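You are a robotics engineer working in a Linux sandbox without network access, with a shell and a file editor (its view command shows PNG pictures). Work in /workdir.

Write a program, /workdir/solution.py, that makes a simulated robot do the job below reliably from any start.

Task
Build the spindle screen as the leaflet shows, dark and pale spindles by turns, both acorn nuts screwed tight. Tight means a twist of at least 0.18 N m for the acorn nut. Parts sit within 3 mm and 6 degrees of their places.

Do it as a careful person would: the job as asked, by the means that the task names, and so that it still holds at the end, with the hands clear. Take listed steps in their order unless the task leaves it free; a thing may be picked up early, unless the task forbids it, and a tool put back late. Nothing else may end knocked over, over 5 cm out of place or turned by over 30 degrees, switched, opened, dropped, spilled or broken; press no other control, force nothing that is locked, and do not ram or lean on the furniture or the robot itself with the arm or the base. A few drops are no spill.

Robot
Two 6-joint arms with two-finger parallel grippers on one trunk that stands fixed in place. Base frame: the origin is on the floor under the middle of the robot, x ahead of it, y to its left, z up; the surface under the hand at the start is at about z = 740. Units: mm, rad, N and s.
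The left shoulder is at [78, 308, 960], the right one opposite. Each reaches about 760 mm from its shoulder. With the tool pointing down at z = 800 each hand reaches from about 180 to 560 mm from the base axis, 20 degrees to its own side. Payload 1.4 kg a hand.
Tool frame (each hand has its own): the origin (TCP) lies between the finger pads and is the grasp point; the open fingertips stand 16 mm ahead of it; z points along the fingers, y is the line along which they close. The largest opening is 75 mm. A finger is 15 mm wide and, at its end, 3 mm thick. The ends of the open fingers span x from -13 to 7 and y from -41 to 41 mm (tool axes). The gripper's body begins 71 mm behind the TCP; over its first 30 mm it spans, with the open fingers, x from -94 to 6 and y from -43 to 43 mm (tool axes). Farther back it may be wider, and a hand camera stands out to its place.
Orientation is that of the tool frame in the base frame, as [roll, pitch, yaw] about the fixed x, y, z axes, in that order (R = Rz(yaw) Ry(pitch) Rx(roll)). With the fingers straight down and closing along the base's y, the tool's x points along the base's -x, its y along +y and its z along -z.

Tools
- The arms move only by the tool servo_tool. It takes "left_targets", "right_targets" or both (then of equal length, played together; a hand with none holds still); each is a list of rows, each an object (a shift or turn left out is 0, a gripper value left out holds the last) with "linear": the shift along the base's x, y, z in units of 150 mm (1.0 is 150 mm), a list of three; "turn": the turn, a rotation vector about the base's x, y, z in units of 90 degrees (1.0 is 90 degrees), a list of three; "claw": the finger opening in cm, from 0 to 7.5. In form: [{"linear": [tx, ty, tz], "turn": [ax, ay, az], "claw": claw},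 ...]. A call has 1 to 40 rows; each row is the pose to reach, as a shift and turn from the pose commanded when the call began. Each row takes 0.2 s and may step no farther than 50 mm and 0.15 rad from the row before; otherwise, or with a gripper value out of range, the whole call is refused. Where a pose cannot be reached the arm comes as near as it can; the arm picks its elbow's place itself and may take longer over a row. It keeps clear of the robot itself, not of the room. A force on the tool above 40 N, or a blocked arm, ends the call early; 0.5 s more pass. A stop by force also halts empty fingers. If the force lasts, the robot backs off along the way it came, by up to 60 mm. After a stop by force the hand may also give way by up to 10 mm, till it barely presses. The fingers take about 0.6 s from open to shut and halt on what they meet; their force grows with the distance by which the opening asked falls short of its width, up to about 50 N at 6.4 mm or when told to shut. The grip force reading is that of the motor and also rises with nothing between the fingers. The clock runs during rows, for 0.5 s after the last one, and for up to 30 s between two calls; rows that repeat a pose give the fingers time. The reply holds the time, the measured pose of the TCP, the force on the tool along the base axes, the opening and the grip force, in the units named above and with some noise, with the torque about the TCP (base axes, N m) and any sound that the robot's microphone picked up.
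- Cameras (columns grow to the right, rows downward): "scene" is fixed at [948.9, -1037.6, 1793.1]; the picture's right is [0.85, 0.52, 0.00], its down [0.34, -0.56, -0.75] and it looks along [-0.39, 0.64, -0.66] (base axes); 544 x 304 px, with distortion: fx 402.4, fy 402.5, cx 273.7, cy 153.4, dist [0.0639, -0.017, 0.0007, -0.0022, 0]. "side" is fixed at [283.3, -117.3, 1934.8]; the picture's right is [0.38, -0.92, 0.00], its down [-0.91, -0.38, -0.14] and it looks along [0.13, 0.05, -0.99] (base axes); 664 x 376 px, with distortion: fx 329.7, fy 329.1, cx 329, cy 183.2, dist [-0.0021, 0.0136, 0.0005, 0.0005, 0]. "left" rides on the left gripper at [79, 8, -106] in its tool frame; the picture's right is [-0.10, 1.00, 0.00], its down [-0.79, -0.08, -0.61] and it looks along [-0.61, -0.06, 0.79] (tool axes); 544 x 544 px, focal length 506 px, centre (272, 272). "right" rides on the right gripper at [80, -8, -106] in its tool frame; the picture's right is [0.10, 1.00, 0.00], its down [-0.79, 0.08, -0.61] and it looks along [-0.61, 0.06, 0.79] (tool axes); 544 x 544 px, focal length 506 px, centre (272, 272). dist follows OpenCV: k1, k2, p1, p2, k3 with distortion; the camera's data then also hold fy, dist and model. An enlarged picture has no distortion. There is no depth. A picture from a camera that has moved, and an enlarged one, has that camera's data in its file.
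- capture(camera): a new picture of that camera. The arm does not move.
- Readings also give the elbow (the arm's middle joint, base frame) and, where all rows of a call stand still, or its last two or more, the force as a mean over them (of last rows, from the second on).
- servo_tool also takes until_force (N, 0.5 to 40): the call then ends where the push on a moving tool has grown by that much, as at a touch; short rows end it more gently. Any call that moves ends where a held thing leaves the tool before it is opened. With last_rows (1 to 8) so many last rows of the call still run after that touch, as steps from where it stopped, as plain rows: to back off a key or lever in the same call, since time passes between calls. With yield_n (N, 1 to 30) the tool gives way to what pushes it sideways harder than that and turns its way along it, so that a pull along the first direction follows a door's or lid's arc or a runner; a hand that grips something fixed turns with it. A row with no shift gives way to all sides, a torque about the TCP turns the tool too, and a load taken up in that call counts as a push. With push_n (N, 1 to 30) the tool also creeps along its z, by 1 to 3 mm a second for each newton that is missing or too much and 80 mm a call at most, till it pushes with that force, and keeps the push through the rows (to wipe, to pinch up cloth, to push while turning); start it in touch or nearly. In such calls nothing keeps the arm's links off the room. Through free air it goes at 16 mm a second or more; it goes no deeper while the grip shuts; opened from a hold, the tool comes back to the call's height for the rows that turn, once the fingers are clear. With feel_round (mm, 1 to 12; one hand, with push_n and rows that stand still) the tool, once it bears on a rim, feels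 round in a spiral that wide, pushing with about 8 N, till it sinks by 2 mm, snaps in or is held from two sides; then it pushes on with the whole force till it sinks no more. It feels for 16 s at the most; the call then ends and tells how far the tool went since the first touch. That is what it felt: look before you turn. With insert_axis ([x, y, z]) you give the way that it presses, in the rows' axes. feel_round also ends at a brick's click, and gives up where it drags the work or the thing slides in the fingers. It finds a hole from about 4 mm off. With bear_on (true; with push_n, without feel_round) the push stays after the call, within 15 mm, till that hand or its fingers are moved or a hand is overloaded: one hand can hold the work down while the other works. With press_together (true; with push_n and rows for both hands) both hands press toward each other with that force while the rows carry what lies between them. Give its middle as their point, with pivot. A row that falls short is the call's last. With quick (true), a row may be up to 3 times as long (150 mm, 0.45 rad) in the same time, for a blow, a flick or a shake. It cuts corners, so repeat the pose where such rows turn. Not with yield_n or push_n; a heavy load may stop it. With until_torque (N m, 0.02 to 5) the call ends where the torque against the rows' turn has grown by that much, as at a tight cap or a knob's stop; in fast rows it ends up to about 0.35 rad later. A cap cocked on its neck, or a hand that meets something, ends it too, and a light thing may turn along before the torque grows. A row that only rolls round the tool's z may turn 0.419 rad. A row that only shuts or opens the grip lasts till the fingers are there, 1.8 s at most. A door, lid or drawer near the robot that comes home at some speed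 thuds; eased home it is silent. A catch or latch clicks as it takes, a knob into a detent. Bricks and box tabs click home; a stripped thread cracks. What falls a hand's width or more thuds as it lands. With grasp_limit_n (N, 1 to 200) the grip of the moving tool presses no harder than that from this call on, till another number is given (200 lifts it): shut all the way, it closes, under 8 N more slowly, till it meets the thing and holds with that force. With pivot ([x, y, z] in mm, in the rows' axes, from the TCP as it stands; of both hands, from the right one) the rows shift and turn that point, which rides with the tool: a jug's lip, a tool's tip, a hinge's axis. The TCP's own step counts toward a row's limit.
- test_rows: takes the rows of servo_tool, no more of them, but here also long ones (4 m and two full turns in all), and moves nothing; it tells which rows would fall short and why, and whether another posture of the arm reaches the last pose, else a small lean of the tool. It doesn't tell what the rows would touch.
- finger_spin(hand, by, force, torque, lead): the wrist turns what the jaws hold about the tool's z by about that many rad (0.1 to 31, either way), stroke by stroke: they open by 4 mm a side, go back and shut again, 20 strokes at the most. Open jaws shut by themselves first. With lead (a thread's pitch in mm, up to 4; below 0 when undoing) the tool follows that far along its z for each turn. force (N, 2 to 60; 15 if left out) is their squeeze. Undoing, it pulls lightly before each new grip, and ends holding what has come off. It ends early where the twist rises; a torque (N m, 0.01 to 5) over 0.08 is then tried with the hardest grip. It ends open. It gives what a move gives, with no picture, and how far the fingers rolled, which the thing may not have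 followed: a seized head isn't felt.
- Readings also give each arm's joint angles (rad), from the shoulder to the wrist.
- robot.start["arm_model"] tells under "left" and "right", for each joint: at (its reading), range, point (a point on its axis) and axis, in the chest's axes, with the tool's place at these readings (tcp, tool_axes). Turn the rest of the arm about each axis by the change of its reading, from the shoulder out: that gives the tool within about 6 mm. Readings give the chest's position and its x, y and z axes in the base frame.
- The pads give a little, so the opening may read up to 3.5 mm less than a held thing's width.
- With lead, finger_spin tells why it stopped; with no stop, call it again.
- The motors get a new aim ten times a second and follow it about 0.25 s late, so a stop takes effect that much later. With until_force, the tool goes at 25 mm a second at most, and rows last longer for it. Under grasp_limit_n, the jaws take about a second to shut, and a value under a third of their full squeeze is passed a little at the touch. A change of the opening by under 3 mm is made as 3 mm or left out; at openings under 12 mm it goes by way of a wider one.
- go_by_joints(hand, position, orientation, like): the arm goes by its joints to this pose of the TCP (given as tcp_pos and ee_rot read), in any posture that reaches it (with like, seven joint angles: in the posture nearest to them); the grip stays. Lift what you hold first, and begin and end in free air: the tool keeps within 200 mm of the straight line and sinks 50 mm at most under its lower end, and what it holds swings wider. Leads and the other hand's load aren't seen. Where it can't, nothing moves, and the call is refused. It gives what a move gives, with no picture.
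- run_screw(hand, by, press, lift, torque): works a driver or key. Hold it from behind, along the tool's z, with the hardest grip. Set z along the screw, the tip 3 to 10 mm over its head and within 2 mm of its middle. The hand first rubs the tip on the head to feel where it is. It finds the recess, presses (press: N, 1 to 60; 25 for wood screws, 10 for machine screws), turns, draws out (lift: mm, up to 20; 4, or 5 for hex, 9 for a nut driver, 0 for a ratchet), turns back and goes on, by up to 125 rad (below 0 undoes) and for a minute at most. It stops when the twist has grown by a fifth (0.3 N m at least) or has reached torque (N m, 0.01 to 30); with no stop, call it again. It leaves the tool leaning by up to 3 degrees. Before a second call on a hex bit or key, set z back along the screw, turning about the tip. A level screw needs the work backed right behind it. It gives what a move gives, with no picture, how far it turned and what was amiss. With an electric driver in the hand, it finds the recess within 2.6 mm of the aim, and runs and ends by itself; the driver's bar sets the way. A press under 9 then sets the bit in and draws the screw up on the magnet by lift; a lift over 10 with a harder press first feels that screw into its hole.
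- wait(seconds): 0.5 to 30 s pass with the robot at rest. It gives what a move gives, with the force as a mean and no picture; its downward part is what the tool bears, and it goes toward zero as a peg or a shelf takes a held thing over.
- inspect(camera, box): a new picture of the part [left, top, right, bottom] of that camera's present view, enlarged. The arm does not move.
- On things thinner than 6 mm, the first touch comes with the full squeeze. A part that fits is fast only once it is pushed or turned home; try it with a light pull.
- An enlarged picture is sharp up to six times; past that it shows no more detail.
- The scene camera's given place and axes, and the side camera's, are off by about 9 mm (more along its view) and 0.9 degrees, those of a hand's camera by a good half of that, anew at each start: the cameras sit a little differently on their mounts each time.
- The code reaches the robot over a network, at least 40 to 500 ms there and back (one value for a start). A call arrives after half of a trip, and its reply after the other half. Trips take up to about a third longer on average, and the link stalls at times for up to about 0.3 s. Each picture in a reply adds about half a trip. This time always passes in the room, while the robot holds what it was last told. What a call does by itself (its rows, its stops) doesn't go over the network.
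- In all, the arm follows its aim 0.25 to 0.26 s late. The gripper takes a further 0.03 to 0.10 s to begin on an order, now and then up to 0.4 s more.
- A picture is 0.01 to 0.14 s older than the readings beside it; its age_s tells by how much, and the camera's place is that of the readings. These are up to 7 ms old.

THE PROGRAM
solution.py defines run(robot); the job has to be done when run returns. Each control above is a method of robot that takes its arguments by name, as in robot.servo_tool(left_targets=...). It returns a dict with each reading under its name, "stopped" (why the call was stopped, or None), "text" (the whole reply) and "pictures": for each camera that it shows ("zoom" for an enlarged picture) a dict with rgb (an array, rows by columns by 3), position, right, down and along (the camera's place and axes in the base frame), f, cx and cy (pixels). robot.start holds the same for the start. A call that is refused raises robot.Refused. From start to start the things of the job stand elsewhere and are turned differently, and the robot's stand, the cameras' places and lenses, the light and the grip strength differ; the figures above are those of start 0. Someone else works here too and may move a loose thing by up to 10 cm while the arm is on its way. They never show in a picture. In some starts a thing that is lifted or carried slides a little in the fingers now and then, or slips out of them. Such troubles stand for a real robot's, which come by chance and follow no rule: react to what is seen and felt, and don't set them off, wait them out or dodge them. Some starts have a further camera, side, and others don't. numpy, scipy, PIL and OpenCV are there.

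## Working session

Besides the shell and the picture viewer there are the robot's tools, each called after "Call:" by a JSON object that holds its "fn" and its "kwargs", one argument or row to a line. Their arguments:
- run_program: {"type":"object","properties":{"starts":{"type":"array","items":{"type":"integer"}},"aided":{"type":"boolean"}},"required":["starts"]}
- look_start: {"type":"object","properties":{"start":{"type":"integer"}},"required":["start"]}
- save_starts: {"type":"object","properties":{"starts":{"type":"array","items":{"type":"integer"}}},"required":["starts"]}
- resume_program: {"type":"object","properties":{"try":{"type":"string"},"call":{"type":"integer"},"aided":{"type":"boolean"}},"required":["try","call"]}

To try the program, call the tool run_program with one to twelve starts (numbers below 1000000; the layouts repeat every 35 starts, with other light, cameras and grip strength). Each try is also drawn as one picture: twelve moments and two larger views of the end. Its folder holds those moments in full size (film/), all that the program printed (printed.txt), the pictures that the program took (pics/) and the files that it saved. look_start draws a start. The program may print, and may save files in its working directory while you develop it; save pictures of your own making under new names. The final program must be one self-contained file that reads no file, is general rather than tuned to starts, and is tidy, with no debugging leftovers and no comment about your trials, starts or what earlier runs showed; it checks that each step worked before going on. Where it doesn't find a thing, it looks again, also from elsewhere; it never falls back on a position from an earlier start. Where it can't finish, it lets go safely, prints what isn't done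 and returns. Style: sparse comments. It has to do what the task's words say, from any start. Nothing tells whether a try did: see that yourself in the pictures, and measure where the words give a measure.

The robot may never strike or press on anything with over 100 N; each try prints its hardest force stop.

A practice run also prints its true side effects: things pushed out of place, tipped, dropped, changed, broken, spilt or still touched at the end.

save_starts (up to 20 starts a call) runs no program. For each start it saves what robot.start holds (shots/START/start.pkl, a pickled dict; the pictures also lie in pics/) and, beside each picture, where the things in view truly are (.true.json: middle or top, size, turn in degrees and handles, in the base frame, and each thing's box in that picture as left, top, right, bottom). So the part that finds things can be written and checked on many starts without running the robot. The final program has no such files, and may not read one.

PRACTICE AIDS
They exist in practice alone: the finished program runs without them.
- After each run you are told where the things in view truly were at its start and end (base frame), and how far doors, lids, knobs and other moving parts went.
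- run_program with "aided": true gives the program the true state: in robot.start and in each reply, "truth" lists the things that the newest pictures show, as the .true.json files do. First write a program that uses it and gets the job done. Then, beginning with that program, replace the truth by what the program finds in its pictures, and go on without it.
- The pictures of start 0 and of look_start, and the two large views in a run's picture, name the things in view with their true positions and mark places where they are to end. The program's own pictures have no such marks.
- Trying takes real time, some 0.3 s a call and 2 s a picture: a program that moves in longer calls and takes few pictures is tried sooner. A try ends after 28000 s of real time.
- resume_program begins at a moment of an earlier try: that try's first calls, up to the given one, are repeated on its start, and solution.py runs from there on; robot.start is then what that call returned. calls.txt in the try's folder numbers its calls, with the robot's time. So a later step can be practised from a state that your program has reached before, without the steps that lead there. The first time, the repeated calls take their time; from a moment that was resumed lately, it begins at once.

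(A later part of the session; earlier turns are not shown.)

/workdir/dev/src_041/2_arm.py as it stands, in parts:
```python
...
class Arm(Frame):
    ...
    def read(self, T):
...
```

```bash
cd /workdir; sed -n 275,640p dev/src/6_job.py
```

```text
    def lower_home(self, arm, goal, height, idle):
        """Lowers an entered part till it all but rests; where it catches on a ledge, shakes it from side to side."""
        shakes = 0
        for _ in range(45):
            caught = arm.force[2] - idle > 7
            if height < 1.5 or caught and (height < 3 or shakes == 4):
                break
            if caught:
                shakes += 1
                ways = [rot(k * 45 * DEG * UP) @ (sign * (2.5 + 0.7 * shakes), 0, 1)
                        for k in (0, 2, 1, 3) for sign in (1, -1)]
                self.send({arm: [pose(shift) @ arm.command for shift in ways for _ in range(2)] + [arm.command] * 2})
                note("   SHAKE", *self.miss(arm, goal), arm.force)
            elif height > 34:
                self.descend(arm, goal, max(height - 12, 28))
            else:
                self.nudge(arm, -np.clip(height - 0.7, 1.5, 4) * UP)
                note("   home", *self.miss(arm, goal), arm.force)
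            height = self.miss(arm, goal)[1]
        if arm.force[2] - idle > 4:
            self.nudge(arm, 3 * UP)
        note("   left", height)
        return height


# ---------------------------------------------------------------- making room

class Arranging(Handling):
    """Brings the plinth to where both hands can work on it, and the loose parts out of its way."""

    @staticmethod
    def footprint(body, poses):
        return Grid.cover(apply(T, body.points) for T in poses)

    def free_table(self, bodies, keep_out=False):
        """For each cell, how far it is from these bodies and from the table's edge."""
        taken = Grid.cover(apply(body.world(), body.points) for body in bodies if body.present())
        return np.minimum(Grid.distance(taken | keep_out), Grid.distance(~self.table_top()) + 8)

    @staticmethod
    def gap_at(free, body, poses):
        x, y = body.points[:, :2].max(0)
        rim = [(a, b, 0) for a in np.linspace(-x, x, int(x / 8) + 2) for b in np.linspace(-y, y, int(y / 12) + 2)]
        return Grid.read(free, apply(np.array(poses), rim)).min(1)

    def stow(self, body, keep_out=False, toward=None):
        """Puts a rail or a nut down, upright, where it is out of the way and easy to take up."""
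        if is_rail(body) and body.fallen():
            raise Trouble(f"the {body.name} lies on its side")
        for _ in range(4):
            ways = [pose()]
            if body in self.nuts and (body.fallen() or body.parent in self.arms):
                # Let go at a slant, a fallen nut rights itself. It may have to be swung round on its side first.
                ways += [pose(4.4 * UP, rot((0, 25 * DEG, 0))), body.on_side]
            if not any(self.try_stow(body, way_up, keep_out, toward) for way_up in ways):
                break
            if not body.fallen():
                return
        self.stuck.append(body)
        raise Trouble(f"there is no place for the {body.name}")

    def try_stow(self, body, way_up, keep_out, toward):
        free = self.free_table([other for other in self.loose if other is not body and other.parent is None], keep_out)
        here, holder = body.world(), next((arm for arm in self.arms if arm.held is body), None)
        yaws = np.array([-135, -90, -45, 45, 90, 135] if tilt_of(way_up) else [0]) * DEG
        if is_rail(body):
            yaws = yaw_of(here) + wrap(np.arange(60, 121, 6) * DEG - yaw_of(here), np.pi)
        sites = np.array([flat(x, y, yaw) for x in range(240, 490, 8) for y in range(-460, 461, 20) for yaw in yaws])
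        gap, (x, y) = self.gap_at(free, body, sites), sites[:, :2, 3].T
        wish = here[:2, 3] if toward is None else (here[:2, 3] + toward[:2, 3]) / 2
        cost = (np.hypot(x - wish[0], y - wish[1]) / 150 + np.maximum(270 - x, 0) / 30
                + np.maximum(36 - gap, 0) / 6 + 2 * (gap < 24) + 99 * (gap < 18))
        # The leaflet stands somewhere at the back, where no bare table was seen.
        cost += 4 * (self.gap_at(Grid.distance(~self.bare & (Grid.points(0)[..., 0] > 500)), body, sites) < 15)
        if is_rail(body):
            cost += np.abs(y) / 200 + 3 * np.abs(sites[:, 0, 0])
        sites, cost = sites @ way_up, cost + self.random.uniform(0, 0.1, len(cost))
        for _ in range(20):
            k = cost.argmin()
            if cost[k] > 90:
                break
            cost += 3 * (np.hypot(x - x[k], y - y[k]) < 60)
            if not holder and (choice := self.plan([body], sites[k])):
                self.take(*choice)
                holder = choice[0]
            if holder and (stance := self.target(holder, sites[k])) is not None:
                note("STOW", body, sites[k][:2, 3], np.degrees(yaw_of(sites[k])), gap[k])
                self.set_down(holder, sites[k], stance)
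                return True
        return False

    def clear_away(self, keep_out, spared):
        free = Grid.distance(keep_out)
        for body in sorted([self.pierced, self.inlaid, *self.nuts], key=lambda body: (is_rail(body), body.at()[0])):
            if body.parent is None and body not in spared and self.gap_at(free, body, [body.world()])[0] < 14:
                self.stow(body, keep_out)

    @staticmethod
    def hook(rail, out, depth, tilt, turn, lean):
        """A tool pose with the tips of the shut fingers this deep behind a rail, just clear of it."""
        R = rot(np.cross(UP, out) * tilt) @ tool_pose((0, 0, 0), yaw_of(rail.world()) + turn, lean)[:3, :3]
        tips = np.vstack([finger.points for finger in SHUT_FINGERS[::2]]) @ R.T
        surface = np.vstack([np.linspace(a, b, 40) for a, b in itertools.combinations(tips, 2)])
        lowest, points = tips[:, 2].min(), rail.points @ rail.world()[:3, :3].T
        front = (surface[surface[:, 2] < lowest + depth] @ out).max()
        middle = tips[tips[:, 2] < lowest + depth].mean(0) @ rail.world()[:3, 0] * rail.world()[:3, 0]
        edge = rail.at() + points[:, 2].max() * UP + (points @ out).min() * out
        return pose(edge - (depth + lowest) * UP - middle - (front + 3) * out, R)

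    def shove(self, rail, out, depth, tilts, stroke, site):
        """Hooks shut fingers behind a rail, and makes a stroke that is to leave it at the site."""
        swept = [rail.world(), site, pose(12 * out) @ site]
        self.clear_away(Grid.cover([np.vstack([apply(T, rail.points) for T in swept])]), [rail])
        ways = np.array(list(itertools.product(tilts, range(0, 360, 15), (-15, 0, 15, 30)))) * DEG
        poses = np.array([self.hook(rail, out, depth, *angles) for angles in ways])
        costs = 4 * np.abs(ways[:, 0]) + 1.5 * np.abs(np.sin(ways[:, 1])) + 2 * np.abs(ways[:, 2])
        merits = []
        for arm in self.arms:
            cloud = self.obstacles(arm, [rail], alone=True)
            gap, reach = np.minimum(self.room(arm, poses, cloud, 0, floor=-3),
                                    self.room(arm, pose(stroke) @ poses, cloud, 0, floor=-5))
            variety = self.random.uniform(0, self.failures, len(costs))
            merits.append(np.minimum(2 * np.minimum(gap, 6), reach / 3 - 2) - costs + variety)
        side, k = np.unravel_index(np.argmax(merits), np.shape(merits))
        arm = self.arms[side]
        note("SHOVE", arm.name, np.degrees(ways[k]), np.max(merits))
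        self.make_way(arm, poses[k])
        self.close_in(arm, rail, poses[k], 0, [])
        self.follow({arm: line(arm.world(), pose(stroke) @ arm.world(), 5)}, free=False)
        note("   shoved", arm.force)
        rail.put(None, site, spread(5, 0.05, 0.03, 3))
        upright = rot(np.cross(out, UP) * max(ways[k, 0], 0)) @ poses[k][:3, :3]
        away = [pose(-6 * out) @ arm.world(), pose(15 * UP - 6 * out) @ arm.world(),
                pose(arm.world()[:3, 3] + 50 * UP + 25 * out * (ways[k, 0] > 0), upright)]
        self.follow({arm: away}, step=10)
        if not self.confirm(rail):
            raise Trouble(f"the {rail.name} is not where it was pushed to", rail)
        note("   now", rail.at(), np.degrees(yaw_of(rail.T)), rail.fallen())

    def draw_out(self, rail):
        """Pulls a rail forward that lies too close to the robot's platform."""
        out = rail.world()[:3, 1] * np.sign(rail.world()[0, 1])
        pull = (240 - rail.at()[0]) * out
        self.shove(rail, out, 7, range(10, 61, 5), pull + 3 * out - 2 * UP, pose(pull) @ rail.world())

    def tip_up(self, rail):
        """Tips a rail from its side back onto its base, with a rising stroke against its upper edge."""
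        ground = rail.ground()
        out, height = ground[:3, 1], apply(rail.world(), rail.points)[:, 2].max() - TABLE
        self.shove(rail, out, 0.4 * height, range(-20, 16, 5), 38 * out + 15 * UP, ground @ pose((0, 23, 0)))

    def strain(self, sites):
        """By how many mm these places of the plinth are too far for comfort."""
        sites, limits = np.array(sites), []
        for arm in self.arms:
            rods, holes = (norm(apply(sites, [(-x, 0, 0), (x, 0, 0)])[..., :2] - arm.foot[:2, 3], axis=2)
                           for x in (ROD_X, HOLES[-1]))
            limits += [rods.min(1) - 440, holes.max(1) - 625]
        return np.max(limits + [sites[:, 0, 3] - 462, 200 * np.abs(sites[:, 0, 0]) - 70], 0)

    def rod_stance(self, arm, x, path):
        """A grip on a rod that serves all along the plinth's path."""
        grips = pose((x, 0, 0)) @ ROD_GRIPS.poses
        worth = self.worth(arm, path[0] @ grips, 32)
        for T in (path[len(path) // 2], path[-1]):
            k = worth > 0
            worth[k] = np.minimum(worth[k], self.worth(arm, T @ grips[k], 32, self.family(self.plinth)))
            if worth.max() <= 0:
                return None
        return grips.reshape(-1, 4, 4)[np.where(worth > 0, worth - ROD_GRIPS.costs, -99).argmax()]

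    @staticmethod
    def arms_apart(path, holds):
        for T in path if len(holds) == 2 else ():
            a, b = (arm.link_balls(T @ grip) for arm, grip in holds.items())
            if (norm(a[:, None, :3] - b[:, :3], axis=2) - a[:, 3:] - b[:, 3]).min() < 75:
                return False
        return True

    def best_path(self, paths, costs, rods):
        """The cheapest of the plinth's paths that keeps off what can't be moved and that the hands can follow."""
        fixed = self.free_table([*self.racks.values(), *self.stuck])
        movable = [self.free_table([body]) for body in [self.pierced, self.inlaid, *self.nuts] if body.parent is None]
        least = min(10, self.gap_at(fixed, self.plinth, paths[0][:1])[0] - 3)
        for k, path in enumerate(paths):
            gap = self.gap_at(fixed, self.plinth, path)
            costs[k] += (max(40 - gap[-1], 0) * 2 + 999 * (gap.min() < least)
                         + sum(12 * (self.gap_at(free, self.plinth, path[-1:])[0] < 28) for free in movable))
        for _ in range(10):
            k = np.argmin(costs)
            if costs[k] < 900:
                holds = {arm: self.rod_stance(arm, x, paths[k]) for arm, x in rods(k).items()}
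                if all(grip is not None for grip in holds.values()) and self.arms_apart(paths[k], holds):
                    return paths[k], holds
                costs += 40 * np.array([way(path[-1], paths[k][-1]) < 50 for path in paths])
        return None

    def plan_carry(self, aside=0.0, turn=0.0):
        """Both hands take the plinth by its rods; midway, the path may swing aside and turn."""
        here = self.plinth.world()
        yaws = yaw_of(here) + wrap(np.arange(75, 106, 5) * DEG - yaw_of(here), np.pi)
        sites = np.array([flat(x, y, yaw) for x in range(360, 461, 10) for y in range(-120, 121, 15) for yaw in yaws])
        sites = sites[self.strain(sites) < -3]
        costs = np.maximum(self.strain(sites), -25) + 40 * np.abs(sites[:, 0, 0]) + [way(here, T) / 8 for T in sites]
        # Farther out, the plinth leaves more room in front of it for what is in its way.
        costs += self.failures * (460 - sites[:, 0, 3]) / 4
        vias = [shifted(between(here, T, 2)[0], np.r_[0, aside, 0, turn * UP]) for T in sites]
        paths = [[here] + between(here, via, 4) + between(via, T, 4) for via, T in zip(vias, sites)]
        return self.best_path(paths, costs,
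                              lambda k: {arm: ROD_X * arm.side * np.sign(sites[k][1, 0]) for arm in self.arms})

    def plan_drag(self):
        """With one rod out of reach, the plinth is pulled by the other, and trails."""
        here = self.plinth.world()
        x = -ROD_X * np.sign(here[0, 0])
        paths, costs, arms = [], [], []
        for arm, end in itertools.product(self.arms, itertools.product(range(290, 470, 20), range(0, 280, 20))):
            path, tail = [here], apply(here, (-1.1 * x, 0, 0))
            for rod in np.linspace(apply(here, (x, 0, 0)), (end[0], end[1] * arm.side, TABLE), 13)[1:]:
                ahead = unit(rod - tail)
                tail = rod - 2.1 * ROD_X * ahead
                path.append(flat(*(rod - ROD_X * ahead)[:2], np.arctan2(ahead[1] * x, ahead[0] * x)))
            far = norm(apply(path[-1], (-x, 0, 0))[:2] - self.other(arm).foot[:2, 3])
            paths, costs, arms = paths + [path], costs + [max(far - 560, 0) + way(here, path[-1]) / 10], arms + [arm]
        return self.best_path(paths, np.array(costs), lambda k: {arms[k]: x})

    def bring_plinth(self, slack=8):
        for _ in range(6):
            if self.strain([self.plinth.world()])[0] < slack:
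                return
            bent = itertools.starmap(self.plan_carry, itertools.product((-30, 30, 0), (0, -0.25, 0.25)))
            path, holds = self.plan_carry() or self.plan_drag() or next(filter(None, bent), (None, None))
            if path is None:
                self.stuck.clear()
                break
            note("MOVE", path[0][:2, 3], np.degrees(yaw_of(path[0])), path[-1][:2, 3], np.degrees(yaw_of(path[-1])), len(holds))
            swept = self.footprint(self.plinth, path) | Grid.grown(self.footprint(self.plinth, path[-1:]), 10)
            self.clear_away(swept, self.stuck)
            if way(self.plinth.world(), path[0]) < 15:
                self.carry(path, holds)
        raise Trouble("the plinth can't be brought within reach")

    def carry(self, path, holds):
        """Lifts the plinth a little by one rod or both, and takes it along the path."""
        for arm in self.arms:
            if arm not in holds:
                self.park(arm)
        for arm, grip in holds.items():
            self.make_way(arm, self.plinth.world() @ grip)
        for arm, grip in holds.items():
            self.close_in(arm, self.plinth, self.plinth.world() @ grip, 32, [])
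        self.claw(holds, 0, grasp_limit_n=200)
        note("rods", [arm.opening for arm in holds], [arm.force for arm in holds])
        grips = {arm: inv(self.plinth.world()) @ arm.world() for arm in holds}
        done = all(abs(arm.opening - 9) < 4 for arm in holds)
        stages = [line(self.plinth.world(), raised(self.plinth.world(), 14), 5), [raised(T, 14) for T in path[1:]],
                  line(raised(path[-1], 14), raised(path[-1], -1), 3)]
        for stage in stages:
            paths = {arm: [T @ grip for T in stage] for arm, grip in grips.items()}
            done = done and self.follow(paths, step=10, free=False)
            note("   carry", done, [fmt6(difference(stage[-1] @ grip, arm.world())) for arm, grip in grips.items()], [arm.force for arm in holds], [arm.opening for arm in holds])
        rods = [apply(arm.world() @ inv(grip), (0, 0, 0)) for arm, grip in grips.items()]
        first = next(iter(grips))
        yaw = yaw_of(first.world() @ inv(grips[first]))
        sd = spread(4, 0.05, 0.03, 1.5) * (1 if len(holds) == 2 else 4)
        self.plinth.put(None, flat(*np.mean(rods, 0)[:2], yaw), sd)
        self.claw(holds, 32)
        self.follow({arm: [self.door(arm, arm.world(), [], 32)] for arm in holds}, step=10)
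        if not self.confirm(self.plinth):
            raise Trouble("the plinth is not where it was put", self.plinth)
        note("   now", self.plinth.at(), np.degrees(yaw_of(self.plinth.T)))

    def confirm(self, body):
        """Whether a part is where it is thought to be, or near there, seen from up to three sides."""
        turns = (0, 0, -50, 50) if any(arm.held for arm in self.arms) else (0, 0, -50)
        for arm, turn in zip(2 * self.nearest_first(body.at()), turns):
            if self.look_at(arm, body.at(0, 0, 20), 300, turn * arm.side, 55).get(body):
                if not is_rail(body) or not self.may_have_fallen(body):
                    return True
                if self.lay(self.snap(arm), body, body.ground(), np.array([3, 5, 1.5 * DEG])):
                    return True
        return False

    def nearest_first(self, point):
        return sorted(self.arms, key=lambda arm: -arm.side * point[1])


# ---------------------------------------------------------------- the job

class Builder(Arranging):
    def survey(self):
        if not all(self.is_parked(arm) for arm in self.arms):
            lifted = {arm: tool_pose((*arm.world()[:2, 3], 1015), 0, 0.35) for arm in self.arms}
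            self.follow({arm: [lifted[arm], self.rest_pose(arm)] for arm in self.arms}, step=30)
        for name in sorted(self.cameras, reverse=True):
            self.explore(self.zoom(name, corners((130, -600, TABLE), (780, 600, TABLE))))
        for arm in self.arms:
            racks = [rack.at() for rack in self.racks.values() if rack.known and rack.at()[1] * arm.side > 0]
            self.look_at(arm, racks[0] if racks else np.array([480, 350 * arm.side, TABLE]), 300)
            self.look_at(arm, self.plinth.at(0, 0, 40) if self.plinth.known else np.array([520, 0, TABLE]), 330)
            self.look_at(arm, np.array([260, 0, TABLE]), 300, -50 * arm.side, 60)
            if self.plinth.known:
                self.look_at(arm, self.plinth.at(0, 0, 40), 220, -50 * arm.side, 35)
            for nut in self.nuts:
                if nut.known and self.nearest_first(nut.at())[0] is arm and not self.confirm(nut):
                    self.forget(nut)
            self.park(arm)
        self.find_missing()

    def find_missing(self):
        """Searches for the parts whose place is unknown: around where they were, then all over the table."""
        spots = [(x, y) for x in (290, 520, 200) for y in (0, 280, -280, 500, -500)]
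        for body in [body for body in self.bodies if not body.known]:
            note("MISSING", body, body.at())
            near = [body.at()[:2]] * 2 if body.at()[2] else []
            for k, spot in enumerate(near + spots + spots):
                point = np.r_[spot, TABLE]
                if not body.known and k == 0:
                    for name in self.cameras:
                        self.explore(self.zoom(name, point + corners((-300, -300, 0), (300, 300, 100))))
                if not body.known:
                    arm = self.nearest_first(point)[0]
                    arm = self.other(arm) if arm.held else arm
                    self.look_at(arm, point, 330, self.random.uniform(-50, 50), 65)
                if body.known and self.confirm(body):
                    break
                self.forget(body)
            else:
                raise Trouble(f"the {body.name} can't be found")
            note("FOUND", body, body.at())

    def fetch(self, bodies, site, rises):
        """Gets one of these parts into a hand that can bring it to the site. Gives the arm and its pose there."""
        loose = "spindle" not in bodies[0].name
        for body in bodies:
            if body.fallen() and not any(arm.held for arm in self.arms):
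                self.stow(body)
        for attempt in range(4):
            # Where the only grip is a cramped one, the part is first moved to a freer place.
            enough = 2.0 if loose and attempt == 0 and self.failures < 3 else 0.0
            arm = next((arm for arm in self.arms if arm.held), None)
            if arm is None and (choice := self.plan(bodies, site, rises, enough)):
                self.take(*choice)
                arm = choice[0]
            if arm and arm.held in bodies and (stance := self.target(arm, site, rises)) is not None:
                return arm, stance
            if arm:
                self.put_back(arm)
            elif is_rail(bodies[0]) and bodies[0].at()[0] < 232:
                self.draw_out(bodies[0])
            elif loose:
                self.stow(bodies[0], toward=site)
        raise Trouble(f"no hand can bring the {bodies[0].name} to its place")

    def put_back(self, arm):
        body = arm.held
        if "spindle" not in body.name:
            return self.stow(body)
        for rack, (x, y) in itertools.product(self.racks.values(), SLOTS):
            seat = pose((x, y, PIN))
            if rack.known and all(way(pose(other.T[:3, 3]), seat) > 9 for other in self.riders(rack)):
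                if (stance := self.target(arm, rack.world() @ seat, (0, 30))) is not None:
                    return self.stand(arm, rack, seat, stance)
        raise Trouble(f"there is no place for the {body.name}")

    def stand(self, arm, holder, seat, stance):
```

```bash
cd /workdir; ls runs/042_start1376; ls runs/042_start1376/pics | tail -40; cat dev/replay.py; cat dev/wrap.py; cat dev/build.sh
```

```text
calls.txt
film
film.png
pics
printed.txt
solution.py
604_right.json
604_right.png
610_left.json
610_left.png
612_left.json
612_left.png
619_right.json
619_right.png
620_zoom.json
620_zoom.png
621_zoom.json
621_zoom.png
623_right.json
623_right.png
627_left.json
627_left.png
629_right.json
629_right.png
634_left.json
634_left.png
636_left.json
636_left.png
642_right.json
642_right.png
647_left.json
647_left.png
649_left.json
649_left.png
656_right.json
656_right.png
661_left.json
661_left.png
663_left.json
663_left.png
669_right.json
669_right.png
675_left.json
675_left.png
677_left.json
677_left.png
"""offline replay of a run's pictures through the program, with a kinematic stand-in for the moves"""
import sys,traceback; sys.path.insert(0,'/workdir/dev')
from mock import *
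from PIL import Image
class End(BaseException): pass
class Replay(Fake):
    def __init__(s,st,run,last):
        super().__init__(st); s.last=last; s.cur=0
        s.files=[f for f in sorted(glob.glob('/workdir/runs/%s/pics/*.png'%run),key=lambda f:int(f.split('/')[-1].split('_')[0])) if '/000_' not in f]
    def next(s,cam):
        for k,f in enumerate(s.files[:3]):
            if f.endswith('_%s.png'%cam):
                if k: print('   (skipped',[g.split('/')[-1] for g in s.files[:k]],')')
                s.files=s.files[k+1:]; s.cur=int(f.split('/')[-1].split('_')[0])
                if s.cur>s.last: raise End('end')
                j=json.load(open(f[:-3]+'json')); j['rgb']=np.array(Image.open(f).convert('RGB')); return j
        raise End('diverged at %s, wanted %s'%(s.files[0],cam))
    def capture(s,camera):
        j=s.next(camera); a=s.w.arms[camera=='right']; T=camera_pose(j)@inv(a.mount)
        s.gap=difference(s.T[camera],T); s.T[camera]=T; a.command=T
        return {'pictures':{camera:j}}
    def inspect(s,camera,box): return {'pictures':{'zoom':s.next('zoom')}}
def replay(run,last,hook=None,verbose=True):
    n=int(run.split('start')[1]); st=pickle.load(open('/workdir/shots/%d/start.pkl'%n,'rb'))
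    r=Replay(st,run,last); w=Builder(r); r.w=w; r.gap=np.zeros(6); os.makedirs('/tmp/rp',exist_ok=True); depth=[0]
    M.note=lambda *a: verbose and a[0] not in('   down','   push','   home','   left','settled','lifted','opening','set down') and print('     ',*map(fmt,a))
    for name in('study','explore'):
        def g(view,f=getattr(w,name)):
            if depth[0]: return f(view)
            rob,w.robot=w.robot,None; own={k:w.__dict__.pop(k) for k in('study','explore')}
            pickle.dump((w,view),open('/tmp/rp/%03d.pkl'%r.cur,'wb')); w.robot=rob; w.__dict__.update(own)
            depth[0]=1; C=view.camera.world()
            try: th=f(view)
            finally: depth[0]=0
            d=difference(C,view.camera.world())
            print(r.cur,view.name,'gap %.0f'%norm(r.gap[:3]),'jump %.1f %.1f'%(norm(d[:3]),np.degrees(norm(d[3:]))),'bad',[b.name for b in th if not th[b]],'plinth',w.plinth.at()[:2].round(1),np.degrees(yaw_of(w.plinth.T)).round(1),hook(w) if hook else '',flush=True)
            cv2.imwrite('/tmp/rp/%03d.jpg'%r.cur,overlay(w,view,th,text='%d %s'%(r.cur,view.name))[...,::-1],[1,88])
            return th
        setattr(w,name,g)
    try:
        for name,step in w.steps(): print('==',name); w.persist(step)
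    except End as e: print(e)
    return w
if __name__=='__main__':
    replay(sys.argv[1],int(sys.argv[2]),lambda w:' '.join('%s base %s j %s'%(a.name[0],(a.base.T[:3,3]-a.foot[:3,3]).round(0),np.degrees(a.joints.errors[:6]).round(1)) for a in w.arms))
"""dev wrapper: logging, overlays, checkpoints"""
import sys,os,copy,traceback,io; sys.path.insert(0,'/workdir/dev')
from util import *
import main as M
class Rec:
    def __init__(s,robot): s.r=robot; s.start=robot.start; s.Refused=robot.Refused; s.n=0; s.t=0; s.truth=None
    def __getattr__(s,name):
        f=getattr(s.r,name)
        def g(**k):
            s.n+=1; r=f(**k); s.t=r.get('time',s.t); s.truth=r.get('truth') or s.truth
            if r.get('stopped') or 'short by' in r['text'] or name not in('servo_tool','capture','inspect','test_rows'): note('!!',name,r.get('stopped'),[l for l in r['text'].split('\n') if not l.startswith(('left_','right_','chest','time'))])
            elif any(x in r['text'] for x in('thud','click','crack','sound','heard')): note('SOUND',[l for l in r['text'].split('\n') if not l.startswith(('left_','right_','chest','time'))])
            return r
        return g
REC=None; LOG=None; T0=time.time(); NP=[0]
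def fmt(v):
    if isinstance(v,(float,np.floating)): return '%.2f'%v
    if isinstance(v,np.ndarray) and v.shape==(6,): return '%s %s'%(v[:3].round(1),np.degrees(v[3:]).round(1))
    if isinstance(v,np.ndarray): return str(v.round(1))
    if isinstance(v,Body): return v.name
    return str(v)
def note(*a):
    line='[%d %.0fs] '%(REC.n if REC else 0,REC.t if REC else 0)+' '.join(fmt(v) for v in a)
    if LOG: LOG.write(line+'\n'); LOG.flush()
    else: print(line)
M.note=note
def dump(w,path,extra=None):
    r=w.robot; w.robot=None; wide=w.wide
    try: pickle.dump((w,extra),open(path,'wb'))
    finally: w.robot=r
def slim(view):
    return dict(name=view.name,png=cv2.imencode('.png',view.rgb)[1],f=view.f,cx=view.centre[0],cy=view.centre[1])
def load(path):
    w,p=pickle.load(open(path,'rb'))
    if isinstance(p,dict) and 'png' in p:
        cam=w.cameras[p['name']] if p['name'] in w.cameras else w.arms[p['name']=='right'].camera
        return w,View(p['name'],{**p,'rgb':cv2.imdecode(p['png'],1)},cam)
    return w,p
def instrument(keep=True):
    os.makedirs('ov',exist_ok=True); depth=[0]
    def wrapm(name):
        f=getattr(World,name)
        def g(w,view,*a,**k):
            if depth[0]: return f(w,view,*a,**k)
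            NP[0]+=1; n=NP[0]; t=time.process_time()
            if keep: dump(w,'ov/%03d.pkl'%n,slim(view))
            C=view.camera.world(); depth[0]=1
            try: th=f(w,view,*a,**k)
            finally: depth[0]=0
            d=difference(C,view.camera.world())
            note('  pic',n,view.name,name,'%.1fs'%(time.process_time()-t),'jump %.1f %.1f'%(np.linalg.norm(d[:3]),np.degrees(np.linalg.norm(d[3:]))),'n',len(th),'bad',[b.name for b in th if not th[b]])
            cv2.imwrite('ov/%03d.jpg'%n,overlay(w,view,th,text='%d %s'%(n,view.name))[...,::-1],[1,88])
            return th
        setattr(World,name,g)
    wrapm('study'); wrapm('explore')
def begin(robot,keep=True,resume=None):
    global REC,LOG
    REC=Rec(robot); LOG=open('log.txt','w'); instrument(keep)
    if resume:
        w,n=pickle.load(open(resume,'rb')); w.robot=REC; REC.n=n
        for a in w.arms: a.update(robot.start); a.__dict__.setdefault("calibrated",True)
    else: w=M.Builder(REC)
    return w
def checkpoint(w,name):
    dump(w,'ck_%s.pkl'%name,REC.n); note('CHECKPOINT',name,REC.n)
def guarded(f):
    try: f()
    except Exception: note('CRASH',traceback.format_exc()); print(traceback.format_exc()[-600:])
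    note('END real %.0fs cpu %.0fs'%(time.time()-T0,time.process_time()))
#!/bin/sh
cat /workdir/dev/src/*.py > /workdir/dev/main.py
```

View /workdir/runs/042_start1376/pics/677_left.png

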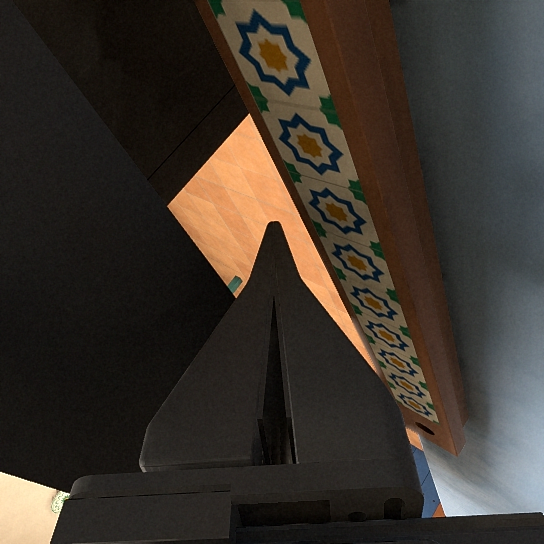

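View /workdir/runs/042_start1376/film.png

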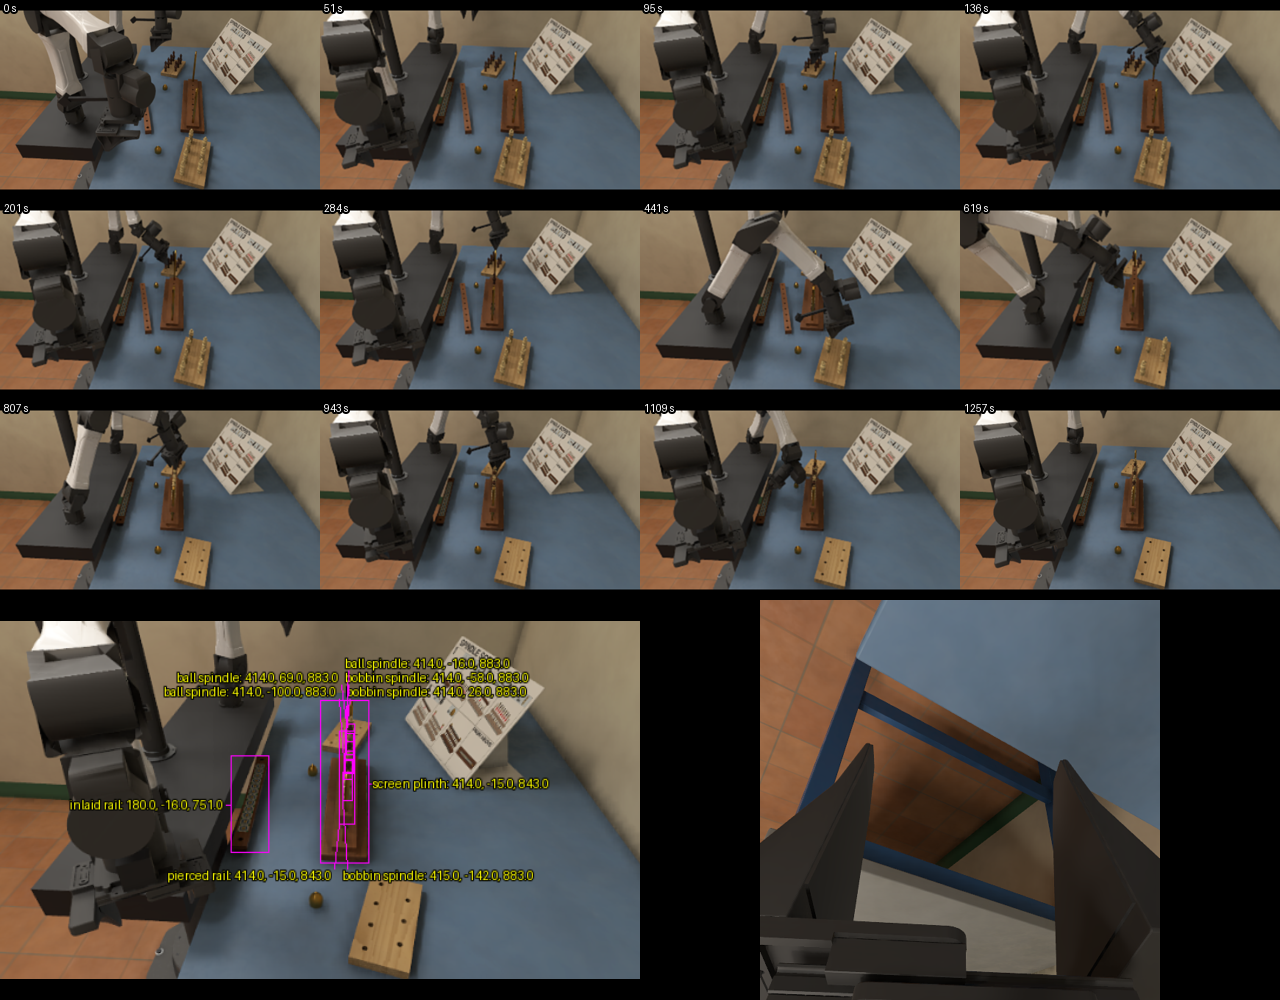

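```bash
cd /workdir; ls shots | tr '\n' ' '; ls runs | grep -E "start(1201|1166|11|46|81|1271|1306|1341|1096|1061|1026|1131|1236)$"; python -c "
import os,re
for r in sorted(os.listdir('runs')):
    m=re.match(r'(\d+)_start(\d+)',r)
    if m and int(m.group(2))%35==11:
        p='runs/'+r+'/printed.txt'
        print(r, open(p).read()[-600:] if os.path.exists(p) else None)
"; cat dev/src/1_base.py | head -150
```

```text
0 1 10 11 12 1228 1236 13 1301 1305 1341 1346 14 15 16 17 18 19 2 20 21 22 23 24 25 26 27 28 29 3 30 31 32 33 34 4 5 6 7 8 9 007_start11
008_start11
009_start11
015_start11
016_start11
020_start11
022_start1061
023_start1096
026_start1131
027_start1166
028_start1201
030_start1236
032_start1236
033_start1236
035_start1271
040_start1341
007_start11 4.8, -22.7, 773.3] [-4.8, -3.3, 1.9]
1 [435.6, -21.8, 773.3] [-4.1, -1.6, 1.0]
2 [446.4, -22.0, 773.7] [-4.4, -2.4, 1.5]
3 [457.1, -22.1, 774.2] [-4.5, -2.4, 1.7]
4 [465.9, -22.0, 773.7] [-4.4, -2.7, 1.3]
5 [473.7, -22.1, 773.2] [-5.0, -2.3, 1.4]
6 [475.0, -22.2, 771.8] [-8.5, -3.5, 3.5]
7 [475.6, -22.3, 771.7] [-13.3, -3.4, 9.4]
8 [476.4, -22.4, 772.4] [-16.6, -4.4, 13.4]
9 [476.8, -22.7, 772.8] [-19.3, -5.3, 17.5]
10 [477.5, -22.9, 773.4] [-21.7, -5.2, 19.4]
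11 [478.4, -22.9, 774.0] [-22.8, -4.7, 22.8]
12 [479.1, -23.1, 774.7] [-24.2, -6.4, 27.4]
13 [479.9, -23.0, 775.5] [-25.5, -5.5, 28.7]

008_start11 and): the force on the tool passed its limit at 50 N (the readings are from after the stop); the commanded pose is now the measured one []
12 [450.5, -20.5, 763.4] [2.5, 1.3, 6.2]
STOP stopped in row 3 (right hand): the force on the tool passed its limit at 50 N (the readings are from after the stop); the commanded pose is now the measured one []
13 [451.0, -20.7, 764.3] [3.1, 2.1, 7.2]
STOP stopped in row 4 (right hand): the force on the tool passed its limit at 50 N (the readings are from after the stop); the commanded pose is now the measured one []
14 [450.9, -20.6, 765.4] [2.5, 2.7, 6.1]

009_start11 -1.1, -2.8, -10.4], 40.5), ([498.2, -186.8, 826.0], [1.9, 3.3, -6.4], 9.6)]
-10 [([490.7, 146.8, 821.0], [4.5, -3.9, -7.3], 40.5), ([482.5, -185.5, 826.5], [6.0, 2.5, -6.1], 9.6)]
-25 [([474.8, 145.2, 820.5], [4.9, -4.3, -8.1], 40.5), ([466.0, -187.1, 825.9], [5.7, 2.4, -5.4], 9.6)]
-50 [([449.5, 147.5, 821.4], [5.3, -4.7, -8.6], 40.5), ([441.8, -185.3, 825.6], [4.0, 3.7, -4.1], 9.6)]
-90 [([413.1, 147.8, 825.2], [4.7, -4.7, -6.9], 40.5), ([404.2, -185.0, 828.7], [4.9, 4.1, -4.6], 9.6)]
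down [([428.0, 143.9, 813.9], [-3.3, -1.9, 8.5], 40.5), ([412.9, -185.6, 814.9], [-12.4, -3.8, 20.3], 9.6)]

015_start11 
016_start11 
020_start11 GAVE UP the second nut the nut does not go in

022_start1061 GAVE UP finding the parts the inlaid rail can't be found

023_start1096 GAVE UP the pierced rail the pierced rail can't be found

026_start1131 DONE

027_start1166 Trouble: the hand was stopped at the inlaid rail.
Trouble: the right arm can't get clear.
Trouble: the right arm can't get clear.
Trouble: the right arm can't get clear.
Trouble: the right arm can't get clear.
Trouble: the right arm can't get clear.
Trouble: the right arm can't get clear.
GAVE UP the inlaid rail the right arm can't get clear

028_start1201 Trouble: the inlaid rail has been moved.
Trouble: the inlaid rail is not down on the spindles.
Trouble: the plinth is not where it was.
Trouble: the plinth is not where it was.
Trouble: there is no place for the nut.
Trouble: there is no place for the nut.
Trouble: there is no place for the nut.
Stopped at the inlaid rail: there is no place for the nut. Not done: the inlaid rail, the first nut, the second nut, tightening the nuts, checking the screen, clearing the hands.

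030_start1236 Trouble: the inlaid rail has been moved.
Trouble: the inlaid rail slipped out of the fingers.
Trouble: the fingers missed the inlaid rail.
Trouble: the fingers missed the inlaid rail.
Trouble: the fingers missed the inlaid rail.
Trouble: the fingers missed the inlaid rail.
Trouble: the fingers missed the inlaid rail.
Stopped at the inlaid rail: the fingers missed the inlaid rail. Not done: the inlaid rail, the first nut, the second nut, tightening the nuts, checking the screen, clearing the hands.

032_start1236 Trouble: the pierced rail slipped out of the fingers.
Trouble: toppled.
Trouble: toppled.

033_start1236 Trouble: slipped.
DONE

035_start1271 DONE

040_start1341 
numpy/_core/fromnumeric.py:3860: RuntimeWarning: Mean of empty slice.
  return _methods._mean(a, axis=axis, dtype=dtype,
numpy/_core/_methods.py:144: RuntimeWarning: invalid value encountered in divide
  ret = ret.dtype.type(ret / rcount)
Trouble: the inlaid rail is not where it was.
Trouble: the nut has been moved.
The screen is built and both nuts are tight.

042_start1376 Trouble: the hand was stopped at the inlaid rail.
Trouble: the hand was stopped at the inlaid rail.
Trouble: the hand was stopped at the inlaid rail.
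Trouble: the hand was stopped at the inlaid rail.
Trouble: the hand was stopped at the inlaid rail.
Trouble: the hand was stopped at the inlaid rail.
Trouble: the hand was stopped at the inlaid rail.
Stopped at the inlaid rail: the hand was stopped at the inlaid rail. Not done: the inlaid rail, the first nut, the second nut, tightening the nuts, checking the screen, clearing the hands.

"""Builds the spindle screen.

One Kalman filter holds the poses of the parts and the errors of arms and cameras. Pictures
correct it by fitting the parts' outlines; every move is planned and checked against it.
"""
import itertools
from contextlib import suppress
from functools import partial

import cv2
import numpy as np
from numpy.linalg import inv, norm
from scipy.spatial import ConvexHull, cKDTree
from scipy.spatial.transform import Rotation

TABLE = 740.0
UP = np.array([0.0, 0.0, 1.0])
DEG = np.pi / 180

# Sizes of the kit, in mm. Each part's frame lies under its middle, with x along its length.
HOLES = 42.0 * np.arange(-3, 4)
ROD_X, ROD_TOP = 168.0, 207.0
PLINTH_TOP, RAIL_HEIGHT = 34.0, 22.0
LOWER_LEVEL, UPPER_LEVEL = 92.0, 172.0
THREAD_START, PITCH, NUT_HOME = 201.0, 1.25, UPPER_LEVEL + RAIL_HEIGHT
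NUT_OPENING, TIGHT = 45.0, 0.18
PIN, SPINDLE_LENGTH = 10.0, 78.0
SLOTS = [(x, -27.5) for x in (-75, -25, 25, 75)] + [(x, 27.5) for x in (-50, 0, 50)]
SPINDLE_END = [(2.4, 0), (4, 3), (4, 10), (7.5, 10), (7.5, 14), (5, 17.5)]
SPINDLE_HALF = {
    "dark": SPINDLE_END + [(5.6, 23), (7.5, 27), (5.1, 29.6), (9.1, 34), (9.8, 39)],
    "pale": SPINDLE_END + [(8, 21), (9, 26), (7.7, 30.8), (4.8, 35), (8, 37), (8, 39)],
}
ROD_PROFILE = [(5, PLINTH_TOP), (5, 191), (4, 193), (4, 205.5), (3, ROD_TOP)]
NUT_PROFILE = [(10.5, 0), (12.4, 2), (13.1, 5), (13.5, 14), (10.6, 24.5), (5, 30), (0.3, 35.6)]


class Trouble(Exception):
    """A step that could not be done, and the part that should be looked at again."""

    def __init__(self, message, suspect=None):
        super().__init__(message)
        self.suspect = suspect


# ---------------------------------------------------------------- geometry

def unit(v):
    return v / (norm(v, axis=-1, keepdims=True) + 1e-12)


def rot(vector):
    return cv2.Rodrigues(np.array(vector, float))[0]


def rotvec(R):
    return Rotation.from_matrix(R).as_rotvec()


def pose(p=(0, 0, 0), R=np.eye(3)):
    T = np.eye(4)
    T[:3, :3], T[:3, 3] = R, p
    return T


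def flat(x, y, yaw, z=TABLE):
    return pose((x, y, z), rot(yaw * UP))


def raised(T, height):
    return pose(height * UP) @ T


def apply(T, X):
    return np.asarray(X, float) @ T[..., :3, :3].swapaxes(-1, -2) + (T[:3, 3] if T.ndim == 2 else T[:, None, :3, 3])


def difference(A, B):
    """The shift and the turn that take pose A to pose B."""
    return np.r_[B[:3, 3] - A[:3, 3], rotvec(B[:3, :3] @ A[:3, :3].T)]


def shifted(T, change):
    return pose(T[:3, 3] + change[:3], rot(change[3:]) @ T[:3, :3])


def way(A, B):
    change = difference(A, B)
    return max(norm(change[:3]), 200 * norm(change[3:]))


def between(A, B, count):
    change = difference(A, B)
    return [shifted(A, change * (k + 1) / count) for k in range(count)]


def line(A, B, step=20.0):
    return between(A, B, int(way(A, B) / step) + 1)


def backed(T, distance):
    return T @ pose((0, 0, -distance))


def wrap(angle, period=2 * np.pi):
    return (angle + period / 2) % period - period / 2


def yaw_of(T):
    return np.arctan2(T[1, 0], T[0, 0])


def tilt_of(T):
    return np.arccos(np.clip(T[2, 2], -1, 1))


def tool_pose(p, heading, lean):
    """Fingers down and the camera looking along heading; lean swings the fingers that way."""
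    return pose(p, rot(heading * UP) @ rot((0, -lean, 0)) @ np.diag([-1.0, 1.0, -1.0]))


def corners(lo, hi):
    return np.array(list(itertools.product(*zip(lo, hi))), float)


# A shape gives its outline from an eye as points, directions and outward normals, tells which
# points it hides, how far points are from it, and stands in for itself as a cloud of balls.

class Hull:
    def __init__(self, points, lines=()):
        self.points, self.lines = np.array(points, float), lines
        planes = ConvexHull(self.points).equations
        self.planes = planes[np.unique(planes.round(4), axis=0, return_index=True)[1]]

    def outline(self, eye, step):
        found = []
        for a, b, first, last, count in self.lines:
            a, b = self.points[a], self.points[b]
            X = a + np.linspace(first, last, count)[:, None] * (b - a)
            D = np.tile(unit(b - a), (count, 1))
            N = unit(np.cross(D, X - eye))
            found.append((X, D, N * np.sign(N @ (a - self.points.mean(0)))[:, None]))
        return found

    def heights(self, X):
        return X @ self.planes[:, :3].T + self.planes[:, 3]

    def distance(self, X):
        return self.heights(X).max(-1)
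```

Call:
{"fn": "save_starts", "kwargs": {
  "starts": [1376]
}}

```text
shots/1376: start.pkl, pics/000_scene.true.json, pics/000_right.true.json, pics/000_left.true.json, pics/000_side.true.json
```

```bash
cd /workdir
(timeout 1500 python dev/replay.py 042_start1376 600 > /tmp/rp1376.txt 2>&1 &) 
cat > solution.py <<'EOF'
def run(robot):
    print(robot.start["stopped"])
    print(robot.start["text"])
EOF
grep -n "GUARD\|TRUNK" dev/src/*.py | head -20; grep -n "class Trunk" -A32 dev/src/*.py
```

```text
dev/src/1_base.py:403:TRUNK, GUARD = Trunk(170), Trunk(162)
dev/src/3_vision.py:125:        hidden = TRUNK.platform.hides(X, eye)
dev/src/5_motion.py:122:        return np.vstack(clouds + [TRUNK.cloud])
dev/src/5_motion.py:131:                   TRUNK.solids + [Box((-2000, -2000, 0), (2000, 2000, TABLE + floor))])
dev/src/5_motion.py:136:            gap[near] = np.minimum(gap[near], gaps(read, arm.hand_balls(read), hand, GUARD.cloud, GUARD.solids))
dev/src/5_motion.py:292:        k &= ~TRUNK.platform.hides(apply(poses, arm.mount[None, :3, 3])[:, 0], point - (20, 0, 0))
dev/src/6_job.py:47:            worth *= np.where(TRUNK.platform.hides(eyes, sight - (12, 0, 0)), 0.05, 1)
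dev/src/1_base.py:390:class Trunk:
dev/src/1_base.py-391-    """The robot's platform, shoulders and mast."""
dev/src/1_base.py-392-
dev/src/1_base.py-393-    def __init__(self, front):
dev/src/1_base.py-394-        self.platform = Box((-300, -432, 795), (front, 432, 859))
dev/src/1_base.py-395-        posts = [(60, -300, 1010, 42), (60, 300, 1010, 42), (-45, 0, 1500, 52)]
dev/src/1_base.py-396-        self.solids = [self.platform] + [Lathe([(r, 859), (r, top)], (x, y, 0)) for x, y, top, r in posts]
dev/src/1_base.py-397-        rim = [(front, y) for y in range(-432, 433, 9)] + [(x, y) for x in range(0, front, 9) for y in (-432, 432)]
dev/src/1_base.py-398-        self.cloud = np.array([(x, y, z, 0) for x, y in rim for z in (795, 859)] +
dev/src/1_base.py-399-                              [(x, y, z, r) for x, y, top, r in posts for z in range(870, top - 10, 20)], float)
dev/src/1_base.py-400-
dev/src/1_base.py-401-
dev/src/1_base.py-402-# With a margin for what the cameras don't know of its place, and as the robot's own guard has it.
dev/src/1_base.py-403-TRUNK, GUARD = Trunk(170), Trunk(162)
dev/src/1_base.py-404-
dev/src/1_base.py-405-
dev/src/1_base.py-406-def make_plinth(belief):
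dev/src/1_base.py-407-    solids = [Box((-200, -50, 0), (200, 50, 20), 4), Box((-190, -26, 20), (190, 26, PLINTH_TOP))]
dev/src/1_base.py-408-    rods = [Lathe(ROD_PROFILE, (x, 0, 0)) for x in (-ROD_X, ROD_X)]
dev/src/1_base.py-409-    return Body(belief, "plinth", solids + rods, [Rim((x, 0, PLINTH_TOP), 4.2) for x in HOLES],
dev/src/1_base.py-410-                [("red", np.vstack([solid.points for solid in solids]))])
dev/src/1_base.py-411-
dev/src/1_base.py-412-
dev/src/1_base.py-413-def make_rail(belief, inlaid):
dev/src/1_base.py-414-    rims = [Rim((x, 0, RAIL_HEIGHT), 5.9 if inlaid else 5.7) for x in (-ROD_X, ROD_X)]
dev/src/1_base.py-415-    if inlaid:
dev/src/1_base.py-416-        bar, slab = Box((-185, -13, 0), (185, 13, 13)), Box((-190, -17, 13), (190, 17, RAIL_HEIGHT))
dev/src/1_base.py-417-        inlay = corners((-145, -10, RAIL_HEIGHT), (145, 10, RAIL_HEIGHT))
dev/src/1_base.py-418-        return Body(belief, "inlaid rail", [slab, bar], rims,
dev/src/1_base.py-419-                    [("red", np.vstack([bar.points, slab.points])), ("bright", inlay)],
dev/src/1_base.py-420-                    pose((0, 11, 12.4), rot((73 * DEG, 0, 0))))
dev/src/1_base.py-421-    bar = Box((-185, -13, 0), (185, 13, RAIL_HEIGHT))
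dev/src/1_base.py-422-    rims += [Rim((x, 0, RAIL_HEIGHT), 4.5) for x in HOLES]
```

Call:
{"fn": "resume_program", "kwargs": {
  "try": "042_start1376",
  "call": 532
}}

```text
start 1376: the program ran to its end; ended at 964 s after 0 calls; force stops 0; side effects: none; picture: runs/044_start1376/film.png
truly, at the start (base frame, mm): screen plinth middle [509.0, -22.0, 843.0], turned -92.0 degrees; bobbin spindle middle [488.0, -289.0, 789.0], turned -102.0 degrees; ball spindle middle [387.0, 366.0, 789.0], turned -106.0 degrees; bobbin spindle middle [477.0, -338.0, 789.0], turned -102.0 degrees; ball spindle middle [401.0, 414.0, 789.0], turned -106.0 degrees; ball spindle middle [373.0, 318.0, 789.0], turned -106.0 degrees; bobbin spindle middle [467.0, -387.0, 789.0], turned -102.0 degrees; ball spindle middle [359.0, 270.0, 789.0], turned -106.0 degrees; bobbin spindle middle [456.0, -436.0, 789.0], turned -102.0 degrees; ball spindle middle [447.0, 374.0, 789.0], turned -106.0 degrees; ball spindle middle [433.0, 326.0, 789.0], turned -106.0 degrees; bobbin spindle middle [526.0, -374.0, 789.0], turned -102.0 degrees; ball spindle middle [419.0, 278.0, 789.0], turned -106.0 degrees; bobbin spindle middle [515.0, -423.0, 789.0], turned -102.0 degrees; pierced rail middle [279.0, -60.0, 751.0], turned -78.0 degrees; inlaid rail middle [180.0, -16.0, 751.0], turned 93.0 degrees
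truly, at the end (base frame, mm): screen plinth middle [414.0, -15.0, 843.0], turned -90.0 degrees; bobbin spindle middle [414.0, -15.0, 803.0], turned -31.0 degrees; ball spindle middle [414.0, 27.0, 803.0], turned -150.0 degrees; bobbin spindle middle [414.0, 26.0, 883.0], turned -44.0 degrees; ball spindle middle [414.0, -100.0, 883.0], turned 164.0 degrees; ball spindle middle [414.0, -57.0, 803.0], turned -150.0 degrees; bobbin spindle middle [414.0, -99.0, 803.0], turned -89.0 degrees; ball spindle middle [414.0, -141.0, 803.0], turned -163.0 degrees; bobbin spindle middle [414.0, -58.0, 883.0], turned -59.0 degrees; ball spindle middle [414.0, 69.0, 883.0], turned -118.0 degrees; ball spindle middle [414.0, -16.0, 883.0], turned -180.0 degrees; bobbin spindle middle [415.0, -142.0, 883.0], turned -46.0 degrees; ball spindle middle [414.0, 111.0, 803.0], turned -133.0 degrees; bobbin spindle middle [414.0, 69.0, 803.0], turned -14.0 degrees; pierced rail middle [414.0, -15.0, 843.0], turned -90.0 degrees; inlaid rail middle [180.0, -16.0, 751.0], turned 93.0 degrees
None
time: 963.7
left_tcp_pos: [162.6, -10.6, 775.4]
left_ee_rot: [-2.386, 0.354, 1.594]
left_wrist_force: [-1.7, 2.8, 2.3]
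left_moment: [0.05, -0.01, -0.05]
left_opening: 0.0
left_gripper_force: 41.6
left_joint angles: [0.956, 0.791, 0.0, 1.759, 0.84, 0.782, -0.836]
left_elbow: [179.9, 130.0, 1145.9]
left hand out of reach, approached as far as the arm can: row 2 (row 2: the arm would meet the robot's body; short by 5.0 mm and 0.0 rad)
right_tcp_pos: [203.6, -547.3, 1002.2]
right_ee_rot: [-3.131, 0.143, 2.068]
right_wrist_force: [0.7, -0.1, 0.1]
right_moment: [-0.02, 0.0, 0.04]
right_opening: 30.7
right_gripper_force: 0.0
right_joint angles: [-1.042, 0.091, 0.0, 1.627, 1.279, 1.585, 0.031]
right_elbow: [81.9, -338.2, 1222.9]
left joints allow a turn about the tool's z of: [0.0, -2.967]
chest position: [-0.2, 0.0, 960.1]
chest axes: [[1.0, 0.0, 0.0], [0.0, 1.0, 0.0], [0.0, 0.0, 1.0]]
```

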